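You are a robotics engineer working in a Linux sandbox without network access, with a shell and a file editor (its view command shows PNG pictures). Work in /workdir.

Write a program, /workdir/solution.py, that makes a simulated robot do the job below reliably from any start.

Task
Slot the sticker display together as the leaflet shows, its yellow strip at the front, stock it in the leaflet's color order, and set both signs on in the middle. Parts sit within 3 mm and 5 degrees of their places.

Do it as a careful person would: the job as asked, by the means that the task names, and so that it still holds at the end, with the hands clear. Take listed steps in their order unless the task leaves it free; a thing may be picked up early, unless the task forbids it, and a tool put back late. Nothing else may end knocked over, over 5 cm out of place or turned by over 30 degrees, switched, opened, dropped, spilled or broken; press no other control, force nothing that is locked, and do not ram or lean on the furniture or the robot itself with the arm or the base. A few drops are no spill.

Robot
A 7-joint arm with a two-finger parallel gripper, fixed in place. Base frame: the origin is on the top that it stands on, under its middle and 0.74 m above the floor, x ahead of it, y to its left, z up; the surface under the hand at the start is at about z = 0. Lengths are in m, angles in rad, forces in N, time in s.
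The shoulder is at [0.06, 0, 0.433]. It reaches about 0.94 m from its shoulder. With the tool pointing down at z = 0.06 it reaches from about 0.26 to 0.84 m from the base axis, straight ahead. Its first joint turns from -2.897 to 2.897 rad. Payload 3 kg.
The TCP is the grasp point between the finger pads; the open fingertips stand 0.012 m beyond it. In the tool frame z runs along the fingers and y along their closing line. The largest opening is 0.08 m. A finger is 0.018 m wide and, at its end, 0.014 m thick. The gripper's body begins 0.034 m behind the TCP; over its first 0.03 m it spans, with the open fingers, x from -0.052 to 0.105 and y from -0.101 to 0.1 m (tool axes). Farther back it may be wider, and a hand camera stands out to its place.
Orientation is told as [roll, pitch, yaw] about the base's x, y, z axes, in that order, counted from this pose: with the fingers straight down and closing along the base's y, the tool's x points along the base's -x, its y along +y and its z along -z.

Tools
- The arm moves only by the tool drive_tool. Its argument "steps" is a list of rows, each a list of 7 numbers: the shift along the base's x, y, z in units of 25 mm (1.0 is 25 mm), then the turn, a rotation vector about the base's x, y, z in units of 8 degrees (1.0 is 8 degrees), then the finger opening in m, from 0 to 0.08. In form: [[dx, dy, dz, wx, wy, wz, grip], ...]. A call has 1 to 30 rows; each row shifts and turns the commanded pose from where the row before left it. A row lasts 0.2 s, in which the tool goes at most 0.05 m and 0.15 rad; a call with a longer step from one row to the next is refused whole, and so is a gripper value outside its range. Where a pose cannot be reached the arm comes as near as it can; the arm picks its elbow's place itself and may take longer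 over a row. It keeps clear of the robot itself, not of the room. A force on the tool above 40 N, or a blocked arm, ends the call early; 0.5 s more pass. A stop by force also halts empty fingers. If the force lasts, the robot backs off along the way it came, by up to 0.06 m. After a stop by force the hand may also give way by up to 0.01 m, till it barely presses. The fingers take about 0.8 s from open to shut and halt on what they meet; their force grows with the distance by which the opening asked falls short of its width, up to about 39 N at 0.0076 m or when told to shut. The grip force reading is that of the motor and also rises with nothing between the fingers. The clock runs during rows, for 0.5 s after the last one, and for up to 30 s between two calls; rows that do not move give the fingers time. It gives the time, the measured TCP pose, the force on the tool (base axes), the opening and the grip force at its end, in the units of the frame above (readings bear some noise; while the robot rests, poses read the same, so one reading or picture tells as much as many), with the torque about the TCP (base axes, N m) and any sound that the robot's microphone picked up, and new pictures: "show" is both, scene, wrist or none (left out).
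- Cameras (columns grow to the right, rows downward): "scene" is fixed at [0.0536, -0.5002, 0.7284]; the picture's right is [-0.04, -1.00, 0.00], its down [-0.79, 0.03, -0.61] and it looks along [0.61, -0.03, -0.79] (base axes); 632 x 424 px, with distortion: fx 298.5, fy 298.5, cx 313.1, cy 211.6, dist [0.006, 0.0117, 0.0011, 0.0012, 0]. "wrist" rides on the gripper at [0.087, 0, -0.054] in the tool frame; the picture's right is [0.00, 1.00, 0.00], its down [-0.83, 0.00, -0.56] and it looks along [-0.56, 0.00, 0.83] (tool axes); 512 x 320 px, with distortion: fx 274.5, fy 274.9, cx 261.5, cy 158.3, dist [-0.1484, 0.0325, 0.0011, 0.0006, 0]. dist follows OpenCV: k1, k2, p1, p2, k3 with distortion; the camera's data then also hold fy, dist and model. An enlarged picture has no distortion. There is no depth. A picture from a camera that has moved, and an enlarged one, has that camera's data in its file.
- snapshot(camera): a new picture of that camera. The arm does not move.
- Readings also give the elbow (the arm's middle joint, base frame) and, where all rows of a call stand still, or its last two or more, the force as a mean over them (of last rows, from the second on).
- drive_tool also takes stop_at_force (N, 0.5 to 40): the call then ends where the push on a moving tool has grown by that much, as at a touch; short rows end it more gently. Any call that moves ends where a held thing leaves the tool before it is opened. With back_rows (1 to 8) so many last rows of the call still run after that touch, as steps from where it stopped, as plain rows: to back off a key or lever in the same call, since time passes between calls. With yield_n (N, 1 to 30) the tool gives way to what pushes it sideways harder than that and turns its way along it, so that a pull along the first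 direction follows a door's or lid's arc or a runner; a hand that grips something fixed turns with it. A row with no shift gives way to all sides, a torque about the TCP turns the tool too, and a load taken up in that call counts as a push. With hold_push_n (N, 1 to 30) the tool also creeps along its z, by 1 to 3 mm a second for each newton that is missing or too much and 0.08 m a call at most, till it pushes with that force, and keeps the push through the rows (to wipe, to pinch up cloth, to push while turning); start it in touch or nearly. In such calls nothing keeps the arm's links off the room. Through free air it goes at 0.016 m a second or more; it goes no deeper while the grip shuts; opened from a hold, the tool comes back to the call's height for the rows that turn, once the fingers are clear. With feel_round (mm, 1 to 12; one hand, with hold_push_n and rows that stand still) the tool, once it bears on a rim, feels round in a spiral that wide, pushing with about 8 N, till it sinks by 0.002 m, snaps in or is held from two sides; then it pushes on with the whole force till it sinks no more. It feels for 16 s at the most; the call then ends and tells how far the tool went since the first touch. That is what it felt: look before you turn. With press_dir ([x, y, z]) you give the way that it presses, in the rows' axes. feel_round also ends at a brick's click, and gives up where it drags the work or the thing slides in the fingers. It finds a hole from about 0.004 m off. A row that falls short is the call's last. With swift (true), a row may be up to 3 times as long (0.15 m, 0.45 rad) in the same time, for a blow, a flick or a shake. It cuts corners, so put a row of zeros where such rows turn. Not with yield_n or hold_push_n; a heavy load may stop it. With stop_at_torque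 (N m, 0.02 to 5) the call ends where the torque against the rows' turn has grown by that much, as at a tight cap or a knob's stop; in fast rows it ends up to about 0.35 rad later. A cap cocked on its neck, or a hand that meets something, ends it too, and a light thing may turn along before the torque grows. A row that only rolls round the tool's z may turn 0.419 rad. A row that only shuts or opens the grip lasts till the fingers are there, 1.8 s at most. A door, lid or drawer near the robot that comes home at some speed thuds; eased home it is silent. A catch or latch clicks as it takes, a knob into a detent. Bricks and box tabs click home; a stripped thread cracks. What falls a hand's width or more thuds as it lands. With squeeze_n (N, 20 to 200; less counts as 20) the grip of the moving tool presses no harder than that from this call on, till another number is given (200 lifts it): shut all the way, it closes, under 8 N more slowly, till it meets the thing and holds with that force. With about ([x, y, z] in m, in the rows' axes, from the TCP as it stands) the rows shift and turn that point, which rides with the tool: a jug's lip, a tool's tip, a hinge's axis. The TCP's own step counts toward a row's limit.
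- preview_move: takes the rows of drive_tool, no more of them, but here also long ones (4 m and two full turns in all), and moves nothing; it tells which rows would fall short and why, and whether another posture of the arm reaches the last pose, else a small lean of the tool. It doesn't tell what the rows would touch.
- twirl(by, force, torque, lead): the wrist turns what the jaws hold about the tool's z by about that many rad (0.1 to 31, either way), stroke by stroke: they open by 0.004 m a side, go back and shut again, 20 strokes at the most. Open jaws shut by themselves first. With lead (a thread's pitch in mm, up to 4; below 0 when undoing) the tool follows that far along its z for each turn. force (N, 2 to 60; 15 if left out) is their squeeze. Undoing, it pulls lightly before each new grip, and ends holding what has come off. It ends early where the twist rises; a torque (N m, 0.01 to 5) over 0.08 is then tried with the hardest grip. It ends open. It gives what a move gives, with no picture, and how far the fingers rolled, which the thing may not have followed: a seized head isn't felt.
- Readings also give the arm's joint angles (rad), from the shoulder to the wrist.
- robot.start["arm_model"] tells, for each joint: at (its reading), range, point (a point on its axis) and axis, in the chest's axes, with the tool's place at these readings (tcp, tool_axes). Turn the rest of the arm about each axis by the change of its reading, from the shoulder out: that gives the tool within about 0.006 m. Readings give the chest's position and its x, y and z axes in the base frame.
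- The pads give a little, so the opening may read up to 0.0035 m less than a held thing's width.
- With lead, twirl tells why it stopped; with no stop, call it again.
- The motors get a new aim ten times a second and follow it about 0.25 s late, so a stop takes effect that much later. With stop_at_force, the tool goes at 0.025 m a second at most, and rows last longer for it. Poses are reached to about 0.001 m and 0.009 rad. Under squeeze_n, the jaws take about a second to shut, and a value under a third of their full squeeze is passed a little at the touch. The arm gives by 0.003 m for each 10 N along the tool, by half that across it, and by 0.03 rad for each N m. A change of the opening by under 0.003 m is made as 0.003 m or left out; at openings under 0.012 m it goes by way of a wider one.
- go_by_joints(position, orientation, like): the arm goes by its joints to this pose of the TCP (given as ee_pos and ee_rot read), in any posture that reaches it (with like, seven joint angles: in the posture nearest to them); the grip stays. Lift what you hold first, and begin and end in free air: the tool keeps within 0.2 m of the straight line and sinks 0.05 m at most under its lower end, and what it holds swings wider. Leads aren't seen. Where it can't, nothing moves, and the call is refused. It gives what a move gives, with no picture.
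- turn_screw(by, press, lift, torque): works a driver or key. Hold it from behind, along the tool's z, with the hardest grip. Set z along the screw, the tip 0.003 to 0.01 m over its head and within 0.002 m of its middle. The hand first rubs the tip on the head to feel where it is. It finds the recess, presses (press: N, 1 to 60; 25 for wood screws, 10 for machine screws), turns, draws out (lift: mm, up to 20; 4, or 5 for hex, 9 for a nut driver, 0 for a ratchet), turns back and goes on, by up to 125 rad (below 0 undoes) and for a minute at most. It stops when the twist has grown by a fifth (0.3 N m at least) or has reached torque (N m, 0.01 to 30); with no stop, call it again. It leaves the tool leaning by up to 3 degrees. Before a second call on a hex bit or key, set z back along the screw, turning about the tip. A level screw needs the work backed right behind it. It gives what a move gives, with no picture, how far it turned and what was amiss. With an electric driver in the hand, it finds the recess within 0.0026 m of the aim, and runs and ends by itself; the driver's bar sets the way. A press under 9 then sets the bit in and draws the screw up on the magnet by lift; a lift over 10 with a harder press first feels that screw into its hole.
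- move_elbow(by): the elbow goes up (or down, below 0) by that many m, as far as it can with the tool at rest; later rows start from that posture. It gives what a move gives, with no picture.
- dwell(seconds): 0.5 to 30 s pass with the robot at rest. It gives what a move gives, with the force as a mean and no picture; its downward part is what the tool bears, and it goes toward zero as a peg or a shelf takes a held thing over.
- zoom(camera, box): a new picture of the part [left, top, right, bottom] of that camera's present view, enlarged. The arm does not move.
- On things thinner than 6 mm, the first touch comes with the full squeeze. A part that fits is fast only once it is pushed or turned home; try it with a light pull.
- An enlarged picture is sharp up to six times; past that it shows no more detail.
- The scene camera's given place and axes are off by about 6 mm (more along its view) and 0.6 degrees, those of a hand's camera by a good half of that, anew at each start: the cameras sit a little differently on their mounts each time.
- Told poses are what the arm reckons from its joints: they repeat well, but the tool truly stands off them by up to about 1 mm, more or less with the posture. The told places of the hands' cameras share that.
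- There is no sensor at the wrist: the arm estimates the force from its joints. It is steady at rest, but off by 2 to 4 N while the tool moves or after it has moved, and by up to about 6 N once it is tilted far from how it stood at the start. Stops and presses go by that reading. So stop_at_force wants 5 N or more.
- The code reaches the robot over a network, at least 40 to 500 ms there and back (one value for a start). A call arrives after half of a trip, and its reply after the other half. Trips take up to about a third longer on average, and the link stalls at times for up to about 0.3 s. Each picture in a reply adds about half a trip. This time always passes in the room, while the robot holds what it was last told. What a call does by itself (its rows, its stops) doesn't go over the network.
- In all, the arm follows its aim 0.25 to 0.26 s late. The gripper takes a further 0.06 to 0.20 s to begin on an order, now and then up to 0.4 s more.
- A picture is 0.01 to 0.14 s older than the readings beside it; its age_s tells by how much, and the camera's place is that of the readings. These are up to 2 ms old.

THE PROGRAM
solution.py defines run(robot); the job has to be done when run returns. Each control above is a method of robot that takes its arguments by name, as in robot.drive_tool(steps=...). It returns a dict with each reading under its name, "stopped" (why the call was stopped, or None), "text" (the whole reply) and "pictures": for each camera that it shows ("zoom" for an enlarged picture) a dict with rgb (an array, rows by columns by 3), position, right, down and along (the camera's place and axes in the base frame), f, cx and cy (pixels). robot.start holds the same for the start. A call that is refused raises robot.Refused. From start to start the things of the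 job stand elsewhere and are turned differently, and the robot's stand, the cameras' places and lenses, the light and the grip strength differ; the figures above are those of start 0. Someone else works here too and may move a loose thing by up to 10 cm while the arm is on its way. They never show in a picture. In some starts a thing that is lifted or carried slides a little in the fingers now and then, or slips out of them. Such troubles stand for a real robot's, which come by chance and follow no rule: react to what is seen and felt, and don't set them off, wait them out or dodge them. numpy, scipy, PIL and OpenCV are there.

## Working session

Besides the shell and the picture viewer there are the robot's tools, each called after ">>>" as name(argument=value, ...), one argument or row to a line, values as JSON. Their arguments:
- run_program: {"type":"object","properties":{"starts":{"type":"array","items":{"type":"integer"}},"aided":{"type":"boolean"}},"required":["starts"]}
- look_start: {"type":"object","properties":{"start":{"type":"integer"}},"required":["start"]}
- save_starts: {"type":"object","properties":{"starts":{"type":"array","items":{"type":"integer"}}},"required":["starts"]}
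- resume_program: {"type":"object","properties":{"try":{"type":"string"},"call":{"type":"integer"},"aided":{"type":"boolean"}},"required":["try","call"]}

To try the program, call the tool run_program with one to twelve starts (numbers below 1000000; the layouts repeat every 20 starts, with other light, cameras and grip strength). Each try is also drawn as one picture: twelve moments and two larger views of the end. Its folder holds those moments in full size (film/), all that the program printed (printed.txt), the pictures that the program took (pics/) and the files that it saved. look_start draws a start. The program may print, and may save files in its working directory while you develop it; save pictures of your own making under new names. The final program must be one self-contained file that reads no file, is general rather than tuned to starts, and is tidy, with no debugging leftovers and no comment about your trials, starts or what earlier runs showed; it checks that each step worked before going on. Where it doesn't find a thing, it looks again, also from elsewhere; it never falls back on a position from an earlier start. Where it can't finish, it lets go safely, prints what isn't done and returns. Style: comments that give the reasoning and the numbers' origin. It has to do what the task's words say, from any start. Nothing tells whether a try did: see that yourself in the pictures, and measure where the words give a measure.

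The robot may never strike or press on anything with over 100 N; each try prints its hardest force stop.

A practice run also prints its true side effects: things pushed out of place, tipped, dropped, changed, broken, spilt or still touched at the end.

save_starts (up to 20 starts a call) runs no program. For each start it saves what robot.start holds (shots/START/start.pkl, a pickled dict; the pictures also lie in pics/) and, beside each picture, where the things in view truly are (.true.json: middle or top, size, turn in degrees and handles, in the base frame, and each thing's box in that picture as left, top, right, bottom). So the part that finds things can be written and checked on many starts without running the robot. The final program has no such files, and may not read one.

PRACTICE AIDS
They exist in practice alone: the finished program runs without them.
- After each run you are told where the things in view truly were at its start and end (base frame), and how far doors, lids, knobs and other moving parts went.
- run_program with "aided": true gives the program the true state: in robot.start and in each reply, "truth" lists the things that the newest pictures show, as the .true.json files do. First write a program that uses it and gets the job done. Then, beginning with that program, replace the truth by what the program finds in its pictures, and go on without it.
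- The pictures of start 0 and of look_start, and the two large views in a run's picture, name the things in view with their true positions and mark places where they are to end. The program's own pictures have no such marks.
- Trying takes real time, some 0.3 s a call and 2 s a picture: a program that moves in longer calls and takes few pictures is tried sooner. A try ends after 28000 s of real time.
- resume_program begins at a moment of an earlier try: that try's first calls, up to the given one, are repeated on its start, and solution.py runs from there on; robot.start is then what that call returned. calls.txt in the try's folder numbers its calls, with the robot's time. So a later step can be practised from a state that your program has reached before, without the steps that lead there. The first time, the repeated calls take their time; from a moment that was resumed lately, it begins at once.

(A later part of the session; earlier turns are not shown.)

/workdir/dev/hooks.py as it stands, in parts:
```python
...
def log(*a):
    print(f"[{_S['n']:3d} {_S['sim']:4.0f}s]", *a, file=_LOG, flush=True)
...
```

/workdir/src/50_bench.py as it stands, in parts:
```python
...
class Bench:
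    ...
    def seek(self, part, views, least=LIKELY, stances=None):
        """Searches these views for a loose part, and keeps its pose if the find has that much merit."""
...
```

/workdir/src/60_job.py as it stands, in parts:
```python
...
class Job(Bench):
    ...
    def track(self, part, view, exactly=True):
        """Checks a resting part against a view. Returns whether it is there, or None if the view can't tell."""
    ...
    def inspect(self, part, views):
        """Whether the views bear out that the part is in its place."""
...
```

>>> run_program(
  starts=[90,96,91,99,100,95,97,94],
  aided=true,
)

```text
start 90: the program ran to its end; ended at 245 s after 113 calls; force stops 0; side effects: none; picture: runs/026_start90/film.png
truly, at the start (base frame, m): low step middle [0.304, -0.233, 0.021], turned 45.0 degrees; high step middle [0.262, -0.191, 0.033], turned 45.0 degrees; stepped side middle [0.38, -0.112, 0.06], turned 45.0 degrees; stepped side middle [0.426, -0.066, 0.06], turned 45.0 degrees; slotted rail middle [0.463, -0.393, 0.02], turned 45.0 degrees; slotted rail middle [0.424, -0.354, 0.02], turned 45.0 degrees; slotted rail middle [0.385, -0.315, 0.02], turned 45.0 degrees; back panel middle [0.346, -0.276, 0.032], turned 45.0 degrees; red sticker box middle [0.704, -0.142, 0.041], turned 20.0 degrees; orange sticker box middle [0.725, 0.035, 0.041], turned 118.0 degrees; yellow sticker box middle [0.46, -0.053, 0.041], turned -27.0 degrees; green sticker box middle [0.465, 0.025, 0.041], turned 51.0 degrees; teal sticker box middle [0.843, 0.192, 0.009], turned 143.0 degrees; blue sticker box middle [0.813, -0.04, 0.041], turned -52.0 degrees; purple sticker box middle [0.75, -0.118, 0.041], turned -53.0 degrees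; pink sticker box middle [0.863, 0.061, 0.041], turned 106.0 degrees
truly, at the end (base frame, m): low step middle [0.556, -0.132, 0.039], turned 45.0 degrees; high step middle [0.539, -0.116, 0.051], turned 45.0 degrees; stepped side middle [0.502, -0.183, 0.07], turned 45.0 degrees; stepped side middle [0.608, -0.078, 0.07], turned 45.0 degrees; slotted rail middle [0.463, -0.393, 0.02], turned 45.0 degrees; slotted rail middle [0.424, -0.354, 0.02], turned 45.0 degrees; slotted rail middle [0.385, -0.315, 0.02], turned 45.0 degrees; back panel middle [0.346, -0.276, 0.032], turned 45.0 degrees; red sticker box middle [0.704, -0.142, 0.041], turned 20.0 degrees; orange sticker box middle [0.725, 0.035, 0.041], turned 118.0 degrees; yellow sticker box middle [0.46, -0.053, 0.041], turned -27.0 degrees; green sticker box middle [0.465, 0.025, 0.041], turned 51.0 degrees; teal sticker box middle [0.843, 0.192, 0.009], turned 143.0 degrees; blue sticker box middle [0.813, -0.04, 0.041], turned -52.0 degrees; purple sticker box middle [0.75, -0.118, 0.041], turned -53.0 degrees; pink sticker box middle [0.863, 0.061, 0.041], turned 106.0 degrees

start 96: the program ran to its end; ended at 378 s after 177 calls; force stops 0; side effects: none; picture: runs/026_start96/film.png
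truly, at the start (base frame, m): low step middle [0.289, -0.233, 0.021], turned -143.0 degrees; high step middle [0.262, -0.191, 0.033], turned 45.0 degrees; stepped side middle [0.38, -0.112, 0.06], turned 45.0 degrees; stepped side middle [0.426, -0.066, 0.06], turned 45.0 degrees; slotted rail middle [0.463, -0.393, 0.02], turned 45.0 degrees; slotted rail middle [0.424, -0.354, 0.02], turned 45.0 degrees; slotted rail middle [0.385, -0.315, 0.02], turned 45.0 degrees; back panel middle [0.346, -0.276, 0.032], turned 45.0 degrees; red sticker box middle [0.737, 0.189, 0.041], turned 61.0 degrees; orange sticker box middle [0.762, 0.009, 0.041], turned -74.0 degrees; yellow sticker box middle [0.863, 0.052, 0.041], turned -65.0 degrees; green sticker box middle [0.537, -0.001, 0.041], turned -137.0 degrees; teal sticker box middle [0.598, 0.17, 0.041], turned -19.0 degrees; blue sticker box middle [0.67, -0.176, 0.041], turned 100.0 degrees; purple sticker box middle [0.716, -0.139, 0.041], turned 67.0 degrees; pink sticker box middle [0.799, -0.04, 0.041], turned 75.0 degrees
truly, at the end (base frame, m): low step middle [0.557, -0.132, 0.039], turned -135.0 degrees; high step middle [0.54, -0.115, 0.051], turned 45.0 degrees; stepped side middle [0.608, -0.078, 0.07], turned 45.0 degrees; stepped side middle [0.502, -0.184, 0.07], turned 45.0 degrees; slotted rail middle [0.463, -0.393, 0.02], turned 45.0 degrees; slotted rail middle [0.424, -0.354, 0.02], turned 45.0 degrees; slotted rail middle [0.385, -0.315, 0.02], turned 45.0 degrees; back panel middle [0.347, -0.276, 0.032], turned 45.0 degrees; red sticker box middle [0.737, 0.189, 0.041], turned 61.0 degrees; orange sticker box middle [0.762, 0.009, 0.041], turned -74.0 degrees; yellow sticker box middle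 [0.863, 0.052, 0.041], turned -65.0 degrees; green sticker box middle [0.537, -0.001, 0.041], turned -137.0 degrees; teal sticker box middle [0.598, 0.17, 0.041], turned -19.0 degrees; blue sticker box middle [0.67, -0.176, 0.041], turned 100.0 degrees; purple sticker box middle [0.716, -0.139, 0.041], turned 67.0 degrees; pink sticker box middle [0.799, -0.04, 0.041], turned 75.0 degrees

start 91: the program ran to its end; ended at 468 s after 154 calls; force stops 0; side effects: none; picture: runs/026_start91/film.png
truly, at the start (base frame, m): low step middle [0.375, -0.233, 0.021], turned 45.0 degrees; high step middle [0.332, -0.191, 0.033], turned 45.0 degrees; stepped side middle [0.451, -0.112, 0.06], turned 45.0 degrees; stepped side middle [0.497, -0.066, 0.06], turned 45.0 degrees; slotted rail middle [0.534, -0.393, 0.02], turned 45.0 degrees; slotted rail middle [0.495, -0.354, 0.02], turned 45.0 degrees; slotted rail middle [0.456, -0.315, 0.02], turned 45.0 degrees; back panel middle [0.417, -0.276, 0.032], turned 45.0 degrees; red sticker box middle [0.838, 0.256, 0.009], turned -56.0 degrees; orange sticker box middle [0.787, -0.081, 0.041], turned 7.0 degrees; yellow sticker box middle [0.718, -0.211, 0.041], turned 28.0 degrees; green sticker box middle [0.867, -0.058, 0.041], turned 61.0 degrees; teal sticker box middle [0.755, -0.154, 0.041], turned -84.0 degrees; blue sticker box middle [0.706, -0.006, 0.041], turned -178.0 degrees; purple sticker box middle [0.763, 0.21, 0.041], turned 143.0 degrees; pink sticker box middle [0.682, 0.182, 0.041], turned 113.0 degrees
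truly, at the end (base frame, m): low step middle [0.628, -0.133, 0.039], turned 45.0 degrees; high step middle [0.611, -0.115, 0.051], turned 45.0 degrees; stepped side middle [0.569, -0.188, 0.07], turned 45.0 degrees; stepped side middle [0.557, -0.052, 0.027], turned -45.0 degrees; slotted rail middle [0.534, -0.393, 0.02], turned 45.0 degrees; slotted rail middle [0.495, -0.354, 0.02], turned 45.0 degrees; slotted rail middle [0.456, -0.315, 0.02], turned 45.0 degrees; back panel middle [0.417, -0.276, 0.032], turned 45.0 degrees; red sticker box middle [0.838, 0.256, 0.009], turned -56.0 degrees; orange sticker box middle [0.787, -0.081, 0.041], turned 7.0 degrees; yellow sticker box middle [0.718, -0.211, 0.041], turned 28.0 degrees; green sticker box middle [0.867, -0.058, 0.041], turned 61.0 degrees; teal sticker box middle [0.755, -0.154, 0.041], turned -84.0 degrees; blue sticker box middle [0.706, -0.006, 0.041], turned -178.0 degrees; purple sticker box middle [0.763, 0.21, 0.041], turned 143.0 degrees; pink sticker box middle [0.682, 0.182, 0.041], turned 113.0 degrees
The right side is given up for now: there is no way to grip the right side.
Not in place: right side, front rail, middle rail, rear rail, back panel, small sign, yellow box, orange box, red box, blue box, teal box, green box, brown box, pink box, purple box, header sign.

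start 99: the program ran to its end; ended at 290 s after 123 calls; force stops 0; side effects: none; picture: runs/026_start99/film.png
truly, at the start (base frame, m): low step middle [0.304, -0.233, 0.021], turned 45.0 degrees; high step middle [0.262, -0.191, 0.033], turned 45.0 degrees; stepped side middle [0.38, -0.112, 0.06], turned 45.0 degrees; stepped side middle [0.426, -0.066, 0.06], turned 45.0 degrees; slotted rail middle [0.463, -0.393, 0.02], turned 45.0 degrees; slotted rail middle [0.424, -0.354, 0.02], turned 45.0 degrees; slotted rail middle [0.385, -0.315, 0.02], turned 45.0 degrees; back panel middle [0.346, -0.276, 0.032], turned 45.0 degrees; red sticker box middle [0.798, 0.071, 0.041], turned 57.0 degrees; yellow sticker box middle [0.72, 0.229, 0.041], turned -70.0 degrees; green sticker box middle [0.656, -0.181, 0.041], turned -155.0 degrees; teal sticker box middle [0.863, 0.066, 0.041], turned 130.0 degrees; blue sticker box middle [0.721, -0.19, 0.041], turned -93.0 degrees; purple sticker box middle [0.661, 0.032, 0.041], turned 160.0 degrees; pink sticker box middle [0.542, 0.072, 0.041], turned -5.0 degrees; brown sticker box middle [0.684, 0.098, 0.041], turned -91.0 degrees
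truly, at the end (base frame, m): low step middle [0.557, -0.132, 0.039], turned 45.0 degrees; high step middle [0.54, -0.115, 0.051], turned 45.0 degrees; stepped side middle [0.378, -0.114, 0.06], turned 45.0 degrees; stepped side middle [0.503, -0.183, 0.07], turned 45.0 degrees; slotted rail middle [0.463, -0.393, 0.02], turned 45.0 degrees; slotted rail middle [0.424, -0.354, 0.02], turned 45.0 degrees; slotted rail middle [0.385, -0.315, 0.02], turned 45.0 degrees; back panel middle [0.739, 0.036, 0.032], turned 90.0 degrees; red sticker box middle [0.798, 0.071, 0.041], turned 57.0 degrees; orange sticker box middle [0.871, -0.037, 0.041], turned 73.0 degrees; yellow sticker box middle [0.72, 0.229, 0.041], turned -70.0 degrees; green sticker box middle [0.656, -0.181, 0.041], turned -155.0 degrees; teal sticker box middle [0.863, 0.066, 0.041], turned 130.0 degrees; blue sticker box middle [0.721, -0.19, 0.041], turned -93.0 degrees; purple sticker box middle [0.661, 0.032, 0.041], turned 160.0 degrees; pink sticker box middle [0.542, 0.072, 0.041], turned -5.0 degrees

start 100: the program ran to its end; ended at 332 s after 147 calls; force stops 0; side effects: none; picture: runs/026_start100/film.png
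truly, at the start (base frame, m): low step middle [0.301, -0.219, 0.021], turned -133.0 degrees; high step middle [0.262, -0.191, 0.033], turned 45.0 degrees; stepped side middle [0.38, -0.112, 0.06], turned 45.0 degrees; stepped side middle [0.426, -0.066, 0.06], turned 45.0 degrees; slotted rail middle [0.463, -0.393, 0.02], turned 45.0 degrees; slotted rail middle [0.424, -0.354, 0.02], turned 45.0 degrees; slotted rail middle [0.385, -0.315, 0.02], turned 45.0 degrees; back panel middle [0.346, -0.276, 0.032], turned 45.0 degrees; red sticker box middle [0.717, 0.03, 0.041], turned 77.0 degrees; orange sticker box middle [0.675, -0.158, 0.041], turned 10.0 degrees; yellow sticker box middle [0.878, 0.017, 0.041], turned -80.0 degrees; green sticker box middle [0.583, -0.278, 0.041], turned -61.0 degrees; teal sticker box middle [0.865, 0.087, 0.041], turned 26.0 degrees; blue sticker box middle [0.774, -0.063, 0.041], turned -106.0 degrees; purple sticker box middle [0.803, -0.107, 0.041], turned 30.0 degrees; pink sticker box middle [0.643, 0.208, 0.041], turned 85.0 degrees
truly, at the end (base frame, m): low step middle [0.557, -0.133, 0.039], turned -135.0 degrees; high step middle [0.539, -0.115, 0.051], turned 45.0 degrees; stepped side middle [0.608, -0.078, 0.07], turned 45.0 degrees; stepped side middle [0.503, -0.184, 0.07], turned 45.0 degrees; slotted rail middle [0.463, -0.393, 0.02], turned 45.0 degrees; slotted rail middle [0.424, -0.354, 0.02], turned 45.0 degrees; slotted rail middle [0.385, -0.315, 0.02], turned 45.0 degrees; back panel middle [0.347, -0.276, 0.032], turned 45.0 degrees; red sticker box middle [0.717, 0.03, 0.041], turned 77.0 degrees; orange sticker box middle [0.675, -0.158, 0.041], turned 10.0 degrees; yellow sticker box middle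 [0.878, 0.017, 0.041], turned -80.0 degrees; green sticker box middle [0.583, -0.278, 0.041], turned -61.0 degrees; teal sticker box middle [0.865, 0.087, 0.041], turned 26.0 degrees; blue sticker box middle [0.774, -0.063, 0.041], turned -106.0 degrees; purple sticker box middle [0.803, -0.107, 0.041], turned 30.0 degrees; pink sticker box middle [0.643, 0.208, 0.041], turned 85.0 degrees

start 95: the program ran to its end; ended at 485 s after 230 calls; force stops 0; side effects: none; picture: runs/026_start95/film.png
truly, at the start (base frame, m): low step middle [0.269, 0.085, 0.021], turned 45.0 degrees; high step middle [0.226, 0.127, 0.033], turned 45.0 degrees; stepped side middle [0.345, 0.206, 0.06], turned 45.0 degrees; stepped side middle [0.391, 0.252, 0.06], turned 45.0 degrees; slotted rail middle [0.428, -0.074, 0.02], turned 45.0 degrees; slotted rail middle [0.389, -0.035, 0.02], turned 45.0 degrees; slotted rail middle [0.35, 0.003, 0.02], turned 45.0 degrees; back panel middle [0.311, 0.042, 0.032], turned 45.0 degrees; red sticker box middle [0.585, 0.355, 0.041], turned -14.0 degrees; orange sticker box middle [0.677, 0.148, 0.041], turned 97.0 degrees; yellow sticker box middle [0.675, 0.537, 0.041], turned -43.0 degrees; green sticker box middle [0.82, 0.281, 0.041], turned 57.0 degrees; teal sticker box middle [0.512, 0.42, 0.041], turned 32.0 degrees; blue sticker box middle [0.682, 0.247, 0.041], turned 155.0 degrees; purple sticker box middle [0.62, 0.121, 0.041], turned -40.0 degrees; pink sticker box middle [0.743, 0.416, 0.041], turned 148.0 degrees
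truly, at the end (base frame, m): low step middle [0.522, 0.185, 0.039], turned 45.0 degrees; high step middle [0.505, 0.203, 0.051], turned 45.0 degrees; stepped side middle [0.573, 0.24, 0.07], turned 45.0 degrees; stepped side middle [0.468, 0.135, 0.07], turned 45.0 degrees; slotted rail middle [0.546, 0.162, 0.038], turned 45.0 degrees; slotted rail middle [0.529, 0.179, 0.062], turned 45.0 degrees; slotted rail middle [0.511, 0.196, 0.086], turned 45.0 degrees; back panel middle [0.494, 0.214, 0.098], turned 45.0 degrees; red sticker box middle [0.586, 0.355, 0.041], turned -14.0 degrees; orange sticker box middle [0.677, 0.148, 0.041], turned 97.0 degrees; yellow sticker box middle [0.675, 0.537, 0.041], turned -43.0 degrees; green sticker box middle [0.82, 0.281, 0.041], turned 57.0 degrees; teal sticker box middle [0.512, 0.42, 0.041], turned 32.0 degrees; blue sticker box middle [0.682, 0.247, 0.041], turned 155.0 degrees; purple sticker box middle [0.62, 0.121, 0.041], turned -40.0 degrees; pink sticker box middle [0.743, 0.416, 0.041], turned 148.0 degrees
Not in place: yellow box, orange box, red box, blue box, teal box, green box, brown box, pink box, purple box.

start 97: the program ran to its end; ended at 1017 s after 357 calls; force stops 0; side effects: none; picture: runs/026_start97/film.png
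truly, at the start (base frame, m): low step middle [0.15, -0.28, 0.021], turned 0.0 degrees; high step middle [0.15, -0.22, 0.033], turned 0.0 degrees; stepped side middle [0.29, -0.248, 0.06], turned 0.0 degrees; stepped side middle [0.355, -0.248, 0.06], turned 0.0 degrees; slotted rail middle [0.15, -0.505, 0.02], turned 0.0 degrees; slotted rail middle [0.15, -0.45, 0.02], turned 0.0 degrees; slotted rail middle [0.15, -0.395, 0.02], turned 0.0 degrees; back panel middle [0.15, -0.34, 0.032], turned 0.0 degrees; red sticker box middle [0.621, -0.503, 0.041], turned 101.0 degrees; orange sticker box middle [0.723, -0.199, 0.041], turned 57.0 degrees; yellow sticker box middle [0.75, -0.28, 0.041], turned -96.0 degrees; green sticker box middle [0.635, -0.398, 0.041], turned 139.0 degrees; teal sticker box middle [0.719, -0.452, 0.041], turned 11.0 degrees; blue sticker box middle [0.54, -0.308, 0.041], turned -105.0 degrees; purple sticker box middle [0.554, -0.368, 0.041], turned 42.0 degrees; pink sticker box middle [0.591, -0.28, 0.041], turned 163.0 degrees
truly, at the end (base frame, m): low step middle [0.4, -0.388, 0.039], turned 0.0 degrees; high step middle [0.4, -0.363, 0.051], turned 0.0 degrees; stepped side middle [0.475, -0.385, 0.07], turned 0.0 degrees; stepped side middle [0.326, -0.385, 0.07], turned 0.0 degrees; slotted rail middle [0.401, -0.397, 0.062], turned 0.0 degrees; slotted rail middle [0.401, -0.422, 0.038], turned 0.0 degrees; slotted rail middle [0.401, -0.373, 0.086], turned 0.0 degrees; back panel middle [0.4, -0.348, 0.098], turned 0.0 degrees; red sticker box middle [0.621, -0.503, 0.041], turned 101.0 degrees; orange sticker box middle [0.723, -0.199, 0.041], turned 57.0 degrees; yellow sticker box middle [0.75, -0.28, 0.041],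 turned -96.0 degrees; green sticker box middle [0.635, -0.398, 0.041], turned 139.0 degrees; teal sticker box middle [0.719, -0.452, 0.041], turned 11.0 degrees; blue sticker box middle [0.54, -0.308, 0.041], turned -105.0 degrees; purple sticker box middle [0.554, -0.368, 0.041], turned 42.0 degrees; pink sticker box middle [0.591, -0.28, 0.041], turned 163.0 degrees
The header sign is given up for now: there is no way to grip the header sign.
The header sign is given up for now: there is no way to grip the header sign.
Not in place: yellow box, orange box, red box, blue box, teal box, green box, brown box, pink box, purple box, header sign.

start 94: the program ran to its end; ended at 2313 s after 762 calls; force stops 0; side effects: none; picture: runs/026_start94/film.png
truly, at the start (base frame, m): low step middle [0.25, -0.13, 0.021], turned 0.0 degrees; high step middle [0.25, -0.07, 0.033], turned 0.0 degrees; stepped side middle [0.39, -0.098, 0.06], turned 0.0 degrees; stepped side middle [0.455, -0.098, 0.06], turned 0.0 degrees; slotted rail middle [0.25, -0.355, 0.02], turned 0.0 degrees; slotted rail middle [0.25, -0.3, 0.02], turned 0.0 degrees; slotted rail middle [0.25, -0.245, 0.02], turned 0.0 degrees; back panel middle [0.25, -0.19, 0.032], turned 0.0 degrees; red sticker box middle [0.87, -0.315, 0.041], turned -10.0 degrees; orange sticker box middle [0.735, -0.278, 0.041], turned 153.0 degrees; yellow sticker box middle [0.637, -0.107, 0.041], turned 153.0 degrees; green sticker box middle [0.749, -0.151, 0.041], turned -60.0 degrees; teal sticker box middle [0.837, -0.361, 0.041], turned -38.0 degrees; blue sticker box middle [0.627, -0.263, 0.041], turned 89.0 degrees; purple sticker box middle [0.746, -0.219, 0.041], turned -104.0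 degrees; pink sticker box middle [0.682, -0.347, 0.041], turned -58.0 degrees
truly, at the end (base frame, m): low step middle [0.5, -0.238, 0.039], turned 0.0 degrees; high step middle [0.5, -0.213, 0.051], turned 0.0 degrees; stepped side middle [0.426, -0.235, 0.07], turned 0.0 degrees; stepped side middle [0.575, -0.236, 0.07], turned 0.0 degrees; slotted rail middle [0.5, -0.272, 0.038], turned 0.0 degrees; slotted rail middle [0.5, -0.248, 0.062], turned 0.0 degrees; slotted rail middle [0.501, -0.223, 0.086], turned 0.0 degrees; back panel middle [0.501, -0.198, 0.098], turned 0.0 degrees; red sticker box middle [0.87, -0.315, 0.041], turned -10.0 degrees; orange sticker box middle [0.735, -0.278, 0.041], turned 153.0 degrees; yellow sticker box middle [0.637, -0.107, 0.041], turned 153.0 degrees; green sticker box middle [0.749, -0.151, 0.041], turned -60.0 degrees; teal sticker box middle [0.837, -0.361, 0.041], turned -38.0 degrees; blue sticker box middle [0.627, -0.263, 0.041], turned 89.0 degrees; purple sticker box middle [0.746, -0.219, 0.041], turned -104.0 degrees; pink sticker box middle [0.682, -0.347, 0.041], turned -58.0 degrees
The header sign is given up for now: the header sign was not found.
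The header sign is given up for now: the time is up.
Not in place: yellow box, orange box, red box, blue box, teal box, green box, brown box, pink box, purple box, header sign.
```

```bash
cd /workdir; cat > dev/after.sh <<'EOF'
#!/bin/bash
# after.sh RUN lines [pattern] : log from the first loss on
grep -A400 -m1 "${3:-LOST\|DROPPED}" runs/$1/log.txt | grep -v "held merit\|last look\|unwound\|RECOVER\|  display True\|  display False share 0.[6-9]\|LOST\|slipped out\|inspect.* ok 2\| real [0-9]* cpu\|  seek.*False\|  track.*True" | sed 's/ | time_s.*//; s/ off (.*//; s/ roll 0//; s/ tilt / /' | cut -c1-150 | head -${2:-30}
EOF
for r in 90 96 91 99 100; do echo == $r; dev/after.sh 026_start$r 22; done
```

```text
== 90
[ 69  156s]   DROPPED ON PURPOSE left side from 81 mm
[ 82  186s]   STUDIED left side True [0.8, 1.63] at (-74 -2 51) up [0.   0.1  0.99]  TRUE-est (1 1 1) 6/6 yaw 0
[ 89  199s]   took left side (22 0 76) w 6 open 23 gap 6.1 lean 6 price 3.16 r 0.52  TRUE-est (1 1 1) 6/6 yaw 0
[ 93  210s]   lower h=0.2
[ 96  213s]   inspect left side ok 1 merit 1.82 0.6 mm 0.3 deg (0.3 0.8 0.0)  TRUE-est (0 0 0) 0/0 yaw 0
[103  222s]   took right side (22 0 76) w 6 open 18 gap 6.1 lean 0 price 3.16 r 0.41  TRUE-est (-0 1 0) 0/0 yaw 0
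[107  234s]   lower h=1.7
[113  245s] STOP until
[113  245s] END real 327
== 96
[ 79  173s]   DROPPED ON PURPOSE left side from 82 mm
[ 83  177s]   seek left side True (505.2 -183.1 78.5)  TRUE-est (-1 -0 -0) 5/0 yaw 4
[ 87  180s] TROUBLE in close_in : it is not where it was seen
[100  221s]   STUDIED left side True [1.08, 1.5, 1.69] at (-73 -2 51) up [0.   0.08 1.  ]  TRUE-est (0 -1 -0) 5/5 yaw -0
[107  234s]   took left side (22 0 76) w 6 open 24 gap 6.1 lean 5 price 3.14 r 0.52  TRUE-est (0 0 -0) 5/5 yaw 0
[111  244s]   lower h=1.3
[114  246s]   inspect left side ok 1 merit 1.78 0.3 mm 0.1 deg (-0.0 -0.3 0.1)  TRUE-est (-1 -0 -0) 0/0 yaw 0
[121  254s]   took right side (22 0 76) w 6 open 20 gap 5.4 lean 0 price 3.09 r 0.38  TRUE-est (-1 1 -0) 0/0 yaw -0
[124  260s]   DROPPED ON PURPOSE right side from 91 mm
[135  285s]   STUDIED right side True [0.77, 1.59] at (34 125 39) up [-0.98 -0.   -0.19]  TRUE-est (-0 -1 0) 101/101 yaw -0
[144  307s]   took right side (-20 -13 27) w 54 open 72 gap 53.1 lean 46 price 5.71 r 0.51  TRUE-est (-0 -1 0) 101/101 yaw -0
[148  321s]   lower h=0.5
[150  325s]   parked at (166 99 32) up [-1.  0.  0.]
[157  336s]   took right side (-6 0 46) w 6 open 21 gap 6.1 lean 45 price 5.88 r 0.65  TRUE-est (-0 -1 -0) 90/90 yaw -3
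[161  350s]   lower h=0.8
[163  353s]   parked at (202 62 -18) up [0. 0. 1.]
[170  363s]   took right side (22 0 76) w 6 open 24 gap 6.1 lean 0 price 3.19 r 0.64  TRUE-est (-0 -0 -0) 0/0 yaw -0
[174  374s]   lower h=0.1
[177  378s]   inspect right side ok 1 merit 1.69 0.3 mm 0.1 deg (0.3 0.1 0.2)  TRUE-est (-0 -0 -1) 0/0 yaw 0
[177  378s] STOP until
[177  378s] END real 470
== 91
[ 80  200s]   DROPPED ON PURPOSE right side from 90 mm
[ 81  201s] TROUBLE in move : the arm fell 9 mm and 0 degrees short (None)
[ 81  201s]    goal (662.7 -58.8 166.8) text time_s: 201.3 ee_pos: [0.6663, -0.0577, 0.1752] ee_rot: [-0.005, 0.057, 2.356] contact_force: [-1.5, -0.1
[ 83  206s] STOPPED stopped in row 11: the held thing left the tool; the commanded pose is now the measured one
[ 92  237s]   STUDIED right side True [0.6, 1.79] at (7 105 -0) up [-0.06  1.   -0.07]  TRUE-est (1 -1 0) 94/94 yaw 41
[ 92  237s]   plan right side cpu 0.7 None
[ 92  237s]   SHOVED right side (0.0 0.0 0.0)
[ 92  237s] TROUBLE in approach : there is no way to grip the right side
[107  295s]   STUDIED right side True [0.89, 1.78] at (7 104 -0) up [-0.06  1.   -0.07]  TRUE-est (1 -0 0) 94/94 yaw 41
[107  295s]   plan right side cpu 0.7 None
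[107  295s]   SHOVED right side (0.0 0.0 0.0)
[107  295s] TROUBLE in approach : there is no way to grip the right side
[121  349s]   STUDIED right side True [0.98, 1.78] at (7 105 -0) up [-0.06  1.   -0.07]  TRUE-est (1 -0 -0) 94/94 yaw 41
[121  349s]   plan right side cpu 0.7 None
[121  349s]   SHOVED right side (0.0 0.0 0.0)
[121  349s] TROUBLE in approach : there is no way to grip the right side
[135  403s]   STUDIED right side True [1.03, 1.79] at (7 105 -0) up [-0.06  1.   -0.07]  TRUE-est (1 -0 -0) 94/94 yaw 41
[135  403s]   plan right side cpu 0.6 None
[135  403s]   SHOVED right side (0.0 0.0 0.0)
[135  403s] TROUBLE in approach : there is no way to grip the right side
[149  457s]   STUDIED right side True [1.01, 1.79] at (7 105 -1) up [-0.06  1.   -0.07]  TRUE-est (1 -0 0) 94/94 yaw 41
[149  457s]   plan right side cpu 0.6 None
== 99
[ 63  144s]   DROPPED ON PURPOSE left side from 90 mm
[ 77  182s]   STUDIED left side True [0.68, 1.67] at (-86 99 40) up [-0.25 -0.45  0.86]  TRUE-est (-1 0 -0) 30/31 yaw 7
[ 87  207s]   took back panel (12 0 42) w 5 open 24 gap 4.3 lean 0 price 3.45 r 0.44  TRUE-est (-1 1 0) 0/0 yaw 0
[ 90  218s]   lower h=0.1
[ 92  222s]   parked at (247 -12 -18) up [0. 0. 1.]
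[101  242s]   took left side (-6 0 46) w 6 open 21 gap 6.0 lean 28 price 5.23 r 0.45  TRUE-est (-1 0 -0) 30/31 yaw 7
[104  251s]   lower h=0.6
[106  254s]   parked at (-213 107 -18) up [0. 0. 1.]
[113  264s]   took left side (22 0 76) w 6 open 24 gap 6.0 lean 0 price 3.12 r 0.38  TRUE-est (-1 -0 0) 0/0 yaw -0
[116  274s]   lower h=6.2
[117  278s]   lower h=2.1
[123  290s] STOP until
[123  290s] END real 361
== 100
[ 73  172s]   STUDIED high step True [0.84, 1.75] at (130 41 27) up [-0.31  0.    0.95]  TRUE-est (-0 0 0) 18/18 yaw -0
[ 82  192s]   took high step (0 0 46) w 24 open 42 gap 23.6 lean 8 price 3.35 r 0.62  TRUE-est (-1 1 0) 18/18 yaw -0
[ 85  199s]   lower h=0.5
[ 88  203s]   inspect high step ok 1 merit 1.58 0.5 mm 0.2 deg (0.5 0.3 -0.2)  TRUE-est (-1 1 1) 0/0 yaw 0
[ 95  215s]   took left side (22 0 76) w 6 open 18 gap 6.1 lean 0 price 3.09 r 0.42  TRUE-est (-1 1 1) 0/0 yaw -0
[ 98  224s]   lower h=5.4
[ 99  228s]   lower h=2.0
[112  249s]   took right side (22 0 76) w 6 open 24 gap 6.1 lean 0 price 3.14 r 0.38  TRUE-est (-1 0 1) 0/0 yaw 0
[115  253s]   DROPPED ON PURPOSE right side from 129 mm
[128  288s]   STUDIED right side True [0.83, 1.77] at (-73 119 43) up [-0.19  0.    0.98]  TRUE-est (-1 0 1) 11/11 yaw 0
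[131  307s] TROUBLE in move : the arm fell 5 mm and 0 degrees short (None)
[131  307s]    goal (401.0 -79.2 162.3) text time_s: 306.7 ee_pos: [0.3968, -0.0762, 0.161] ee_rot: [0.012, 0.173, 2.373] contact_force: [-0.2, 0.2, 2
[140  316s]   took right side (22 0 76) w 6 open 24 gap 6.1 lean 11 price 3.33 r 0.41  TRUE-est (-1 0 1) 11/11 yaw 0
[144  329s]   lower h=0.5
[147  332s]   inspect right side ok 1 merit 1.88 0.5 mm 0.4 deg (-0.2 0.4 0.2)  TRUE-est (-0 0 0) 0/0 yaw -0
[147  332s] STOP until
[147  332s] END real 395
```

```bash
cd /workdir; for r in 95 97 94; do echo == $r; dev/after.sh 026_start$r 38; done
```

```text
== 95
[183  392s]   DROPPED ON PURPOSE header sign from 129 mm
[194  417s]   STUDIED header sign True [0.44, 1.31] at (90 71 33) up [-0.54 -0.4   0.74] 
[202  436s]   took header sign (-48 0 82) w 3 open 23 gap 2.5 lean 25 price 5.46 r 0.64 
[205  444s]   lower h=1.9
[207  446s]   parked at (113 112 -18) up [0. 0. 1.]
[214  456s]   took header sign (0 0 76) w 3 open 24 gap 2.5 lean 0 price 3.01 r 0.62 
[217  465s]   lower h=0.4
[220  467s]   inspect header sign ok 1 merit 1.41 0.7 mm 0.5 deg (0.7 0.3 0.0) 
[220  467s] REVIEW
[224  474s]   inspect high step BAD 2 merit 0.97 1.7 mm 3.5 deg (0.1 -3.0 0.7)  TRUE-est (-0 2 -1) 0/4 yaw -0
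[230  485s] END real 569
== 97
[153  344s]   DROPPED ON PURPOSE small sign from 58 mm
[158  355s]   seek small sign True (429.6 -244.2 21.3) 
[165  378s]   STUDIED small sign True [1.48, 1.49, 1.48] at (29 141 -2) up [0. 0. 1.] 
[172  395s]   took small sign (0 0 35) w 3 open 24 gap 2.2 lean 0 price 3.65 r 0.49 
[175  405s]   lower h=0.5
[177  408s]   parked at (-142 -63 -18) up [0. 0. 1.]
[184  422s]   took small sign (0 0 31) w 36 open 54 gap 35.5 lean 0 price 3.12 r 0.52 
[187  431s]   lower h=-0.2
[190  434s]   inspect small sign ok 1 merit 1.68 0.8 mm 0.3 deg (0.2 -0.0 -0.5) 
[197  448s]   took header sign (0 0 76) w 3 open 24 gap 2.9 lean 0 price 3.03 r 0.69 
[200  455s]   DROPPED ON PURPOSE header sign from 146 mm
[204  460s]   seek header sign True (394.5 -289.7 12.2) 
[211  483s]   STUDIED header sign True [0.98, 1.19, 1.4] at (-8 95 -10) up [0.13 0.99 0.05] 
[211  483s]   plan header sign cpu 0.6 None
[211  483s]   SHOVED header sign (0.0 0.0 0.0)
[211  483s] TROUBLE in approach : there is no way to grip the header sign
[224  534s]   STUDIED header sign True [1.12, 1.4, 1.23] at (-8 95 -10) up [0.13 0.99 0.06] 
[224  534s]   plan header sign cpu 0.6 None
[224  534s]   SHOVED header sign (0.0 0.0 0.0)
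[224  534s] TROUBLE in approach : there is no way to grip the header sign
[237  586s]   STUDIED header sign True [0.98, 1.4, 1.4] at (-8 95 -11) up [0.13 0.99 0.06] 
[237  586s]   plan header sign cpu 0.6 None
[237  586s]   SHOVED header sign (0.0 0.0 0.0)
[237  586s] TROUBLE in approach : there is no way to grip the header sign
[250  637s]   STUDIED header sign True [0.98, 1.44, 1.44] at (-8 95 -10) up [0.13 0.99 0.05] 
[250  637s]   plan header sign cpu 0.5 None
[250  637s]   SHOVED header sign (0.0 0.0 0.0)
[250  637s] TROUBLE in approach : there is no way to grip the header sign
[263  688s]   STUDIED header sign True [1.12, 1.4, 1.25] at (-8 96 -10) up [0.13 0.99 0.04] 
[263  688s]   plan header sign cpu 0.6 None
[263  688s]   SHOVED header sign (0.0 0.0 0.0)
[263  688s] TROUBLE in approach : there is no way to grip the header sign
[265  696s] REVIEW
[281  747s]   STUDIED header sign True [1.12, 1.45, 1.27] at (-8 95 -10) up [0.13 0.99 0.05] 
[281  747s]   plan header sign cpu 0.6 None
[281  747s]   SHOVED header sign (0.0 0.0 0.0)
[281  747s] TROUBLE in approach : there is no way to grip the header sign
[295  799s]   STUDIED header sign True [1.0, 1.39, 1.26] at (-8 95 -10) up [0.13 0.99 0.06] 
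== 94
[156  321s]   DROPPED ON PURPOSE small sign from 55 mm
[160  329s]   seek small sign True (502.7 -274.2 44.9) 
[167  350s]   STUDIED small sign True [0.94, 1.44, 1.23] at (-0 -37 28) up [0.   0.01 1.  ] 
[167  350s]   already in place
[174  365s]   took header sign (0 0 76) w 3 open 22 gap 3.1 lean 0 price 3.03 r 0.75 
[177  372s]   DROPPED ON PURPOSE header sign from 145 mm
[190  407s]   STUDIED header sign False [-0.0, 0.6] False 
[213  472s]   STUDIED header sign False [0.31, 0.68] False 
[220  498s]   STUDIED header sign False [0.23, 0.62] False 
[241  566s]   STUDIED header sign False [0.07, 0.25] False 
[248  593s]   STUDIED header sign False [0.45, 0.57] False 
[248  593s] TROUBLE in find : the header sign was not found
[271  656s]   STUDIED header sign False [0.48] False 
[278  682s]   STUDIED header sign False [0.3, 0.58] False 
[300  753s]   STUDIED header sign False [0.34, 0.72] False 
[307  779s]   STUDIED header sign False [0.52] False 
[307  779s] TROUBLE in find : the header sign was not found
[330  842s]   STUDIED header sign False [0.73] False 
[337  869s]   STUDIED header sign False [0.36, 0.65] False 
[360  953s]   STUDIED header sign False [0.1, 0.68] False 
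[360  953s] TROUBLE in find : the header sign was not found
[383 1016s]   STUDIED header sign False [0.64, 0.69] False 
[390 1043s]   STUDIED header sign False [0.65] False 
[411 1111s]   STUDIED header sign False [0.58, 0.62] False 
[418 1138s]   STUDIED header sign False [0.26] False 
[418 1138s] TROUBLE in find : the header sign was not found
[441 1201s]   STUDIED header sign False [0.54, 0.64] False 
[448 1228s]   STUDIED header sign False [0.31, 0.56] False 
[469 1294s]   STUDIED header sign False [0.54, 0.52] False 
[476 1321s]   STUDIED header sign False [0.4] False 
[476 1321s] TROUBLE in find : the header sign was not found
[478 1323s] REVIEW
[501 1387s]   STUDIED header sign False [0.45] False 
[510 1418s]   STUDIED header sign False [0.38, 0.72] False 
[526 1505s]   STUDIED header sign False [0.47, 0.61] False 
[526 1505s] TROUBLE in find : the header sign was not found
[549 1568s]   STUDIED header sign False [0.65] False 
[556 1595s]   STUDIED header sign False [0.56, 0.65] False 
```

```bash
cd /workdir && wc -l src/*.py dev/hooks.py && cat dev/cfg.json && cat build.sh && ls runs | tail -5
```

```text
   260 src/10_geometry.py
   110 src/20_kit.py
   395 src/30_vision.py
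   218 src/40_arm.py
   284 src/45_parts.py
   461 src/50_bench.py
   123 src/55_plans.py
   501 src/60_job.py
   163 dev/hooks.py
  2515 total
{"real": 3600, "scene": 0, "resume": [], "skip": "box", "where": [0.1, 0.9], "per": {
"90": {"drops": {"left side": 1}, "until": "front rail"}, "96": {"drops": {"side": 2}, "until": "front rail"}, "91": {"drops": {"right side": 1}, "until": "front rail"},
"99": {"drops": {"left side": 1}, "until": "right side"}, "100": {"drops": {"right side": 1}, "until": "front rail"},
"95": {"drops": {"header": 1}}, "97": {"drops": {"header": 1, "small": 1}}, "94": {"drops": {"small": 1, "header": 1}}}}
#!/bin/bash
cd /workdir
if [ "$1" = final ]; then cat src/*.py > solution.py; else cat src/*.py dev/hooks.py > solution.py; fi
python -m py_compile solution.py && python -m pyflakes solution.py 2>/dev/null; wc -l solution.py
026_start94
026_start95
026_start96
026_start97
026_start99
```

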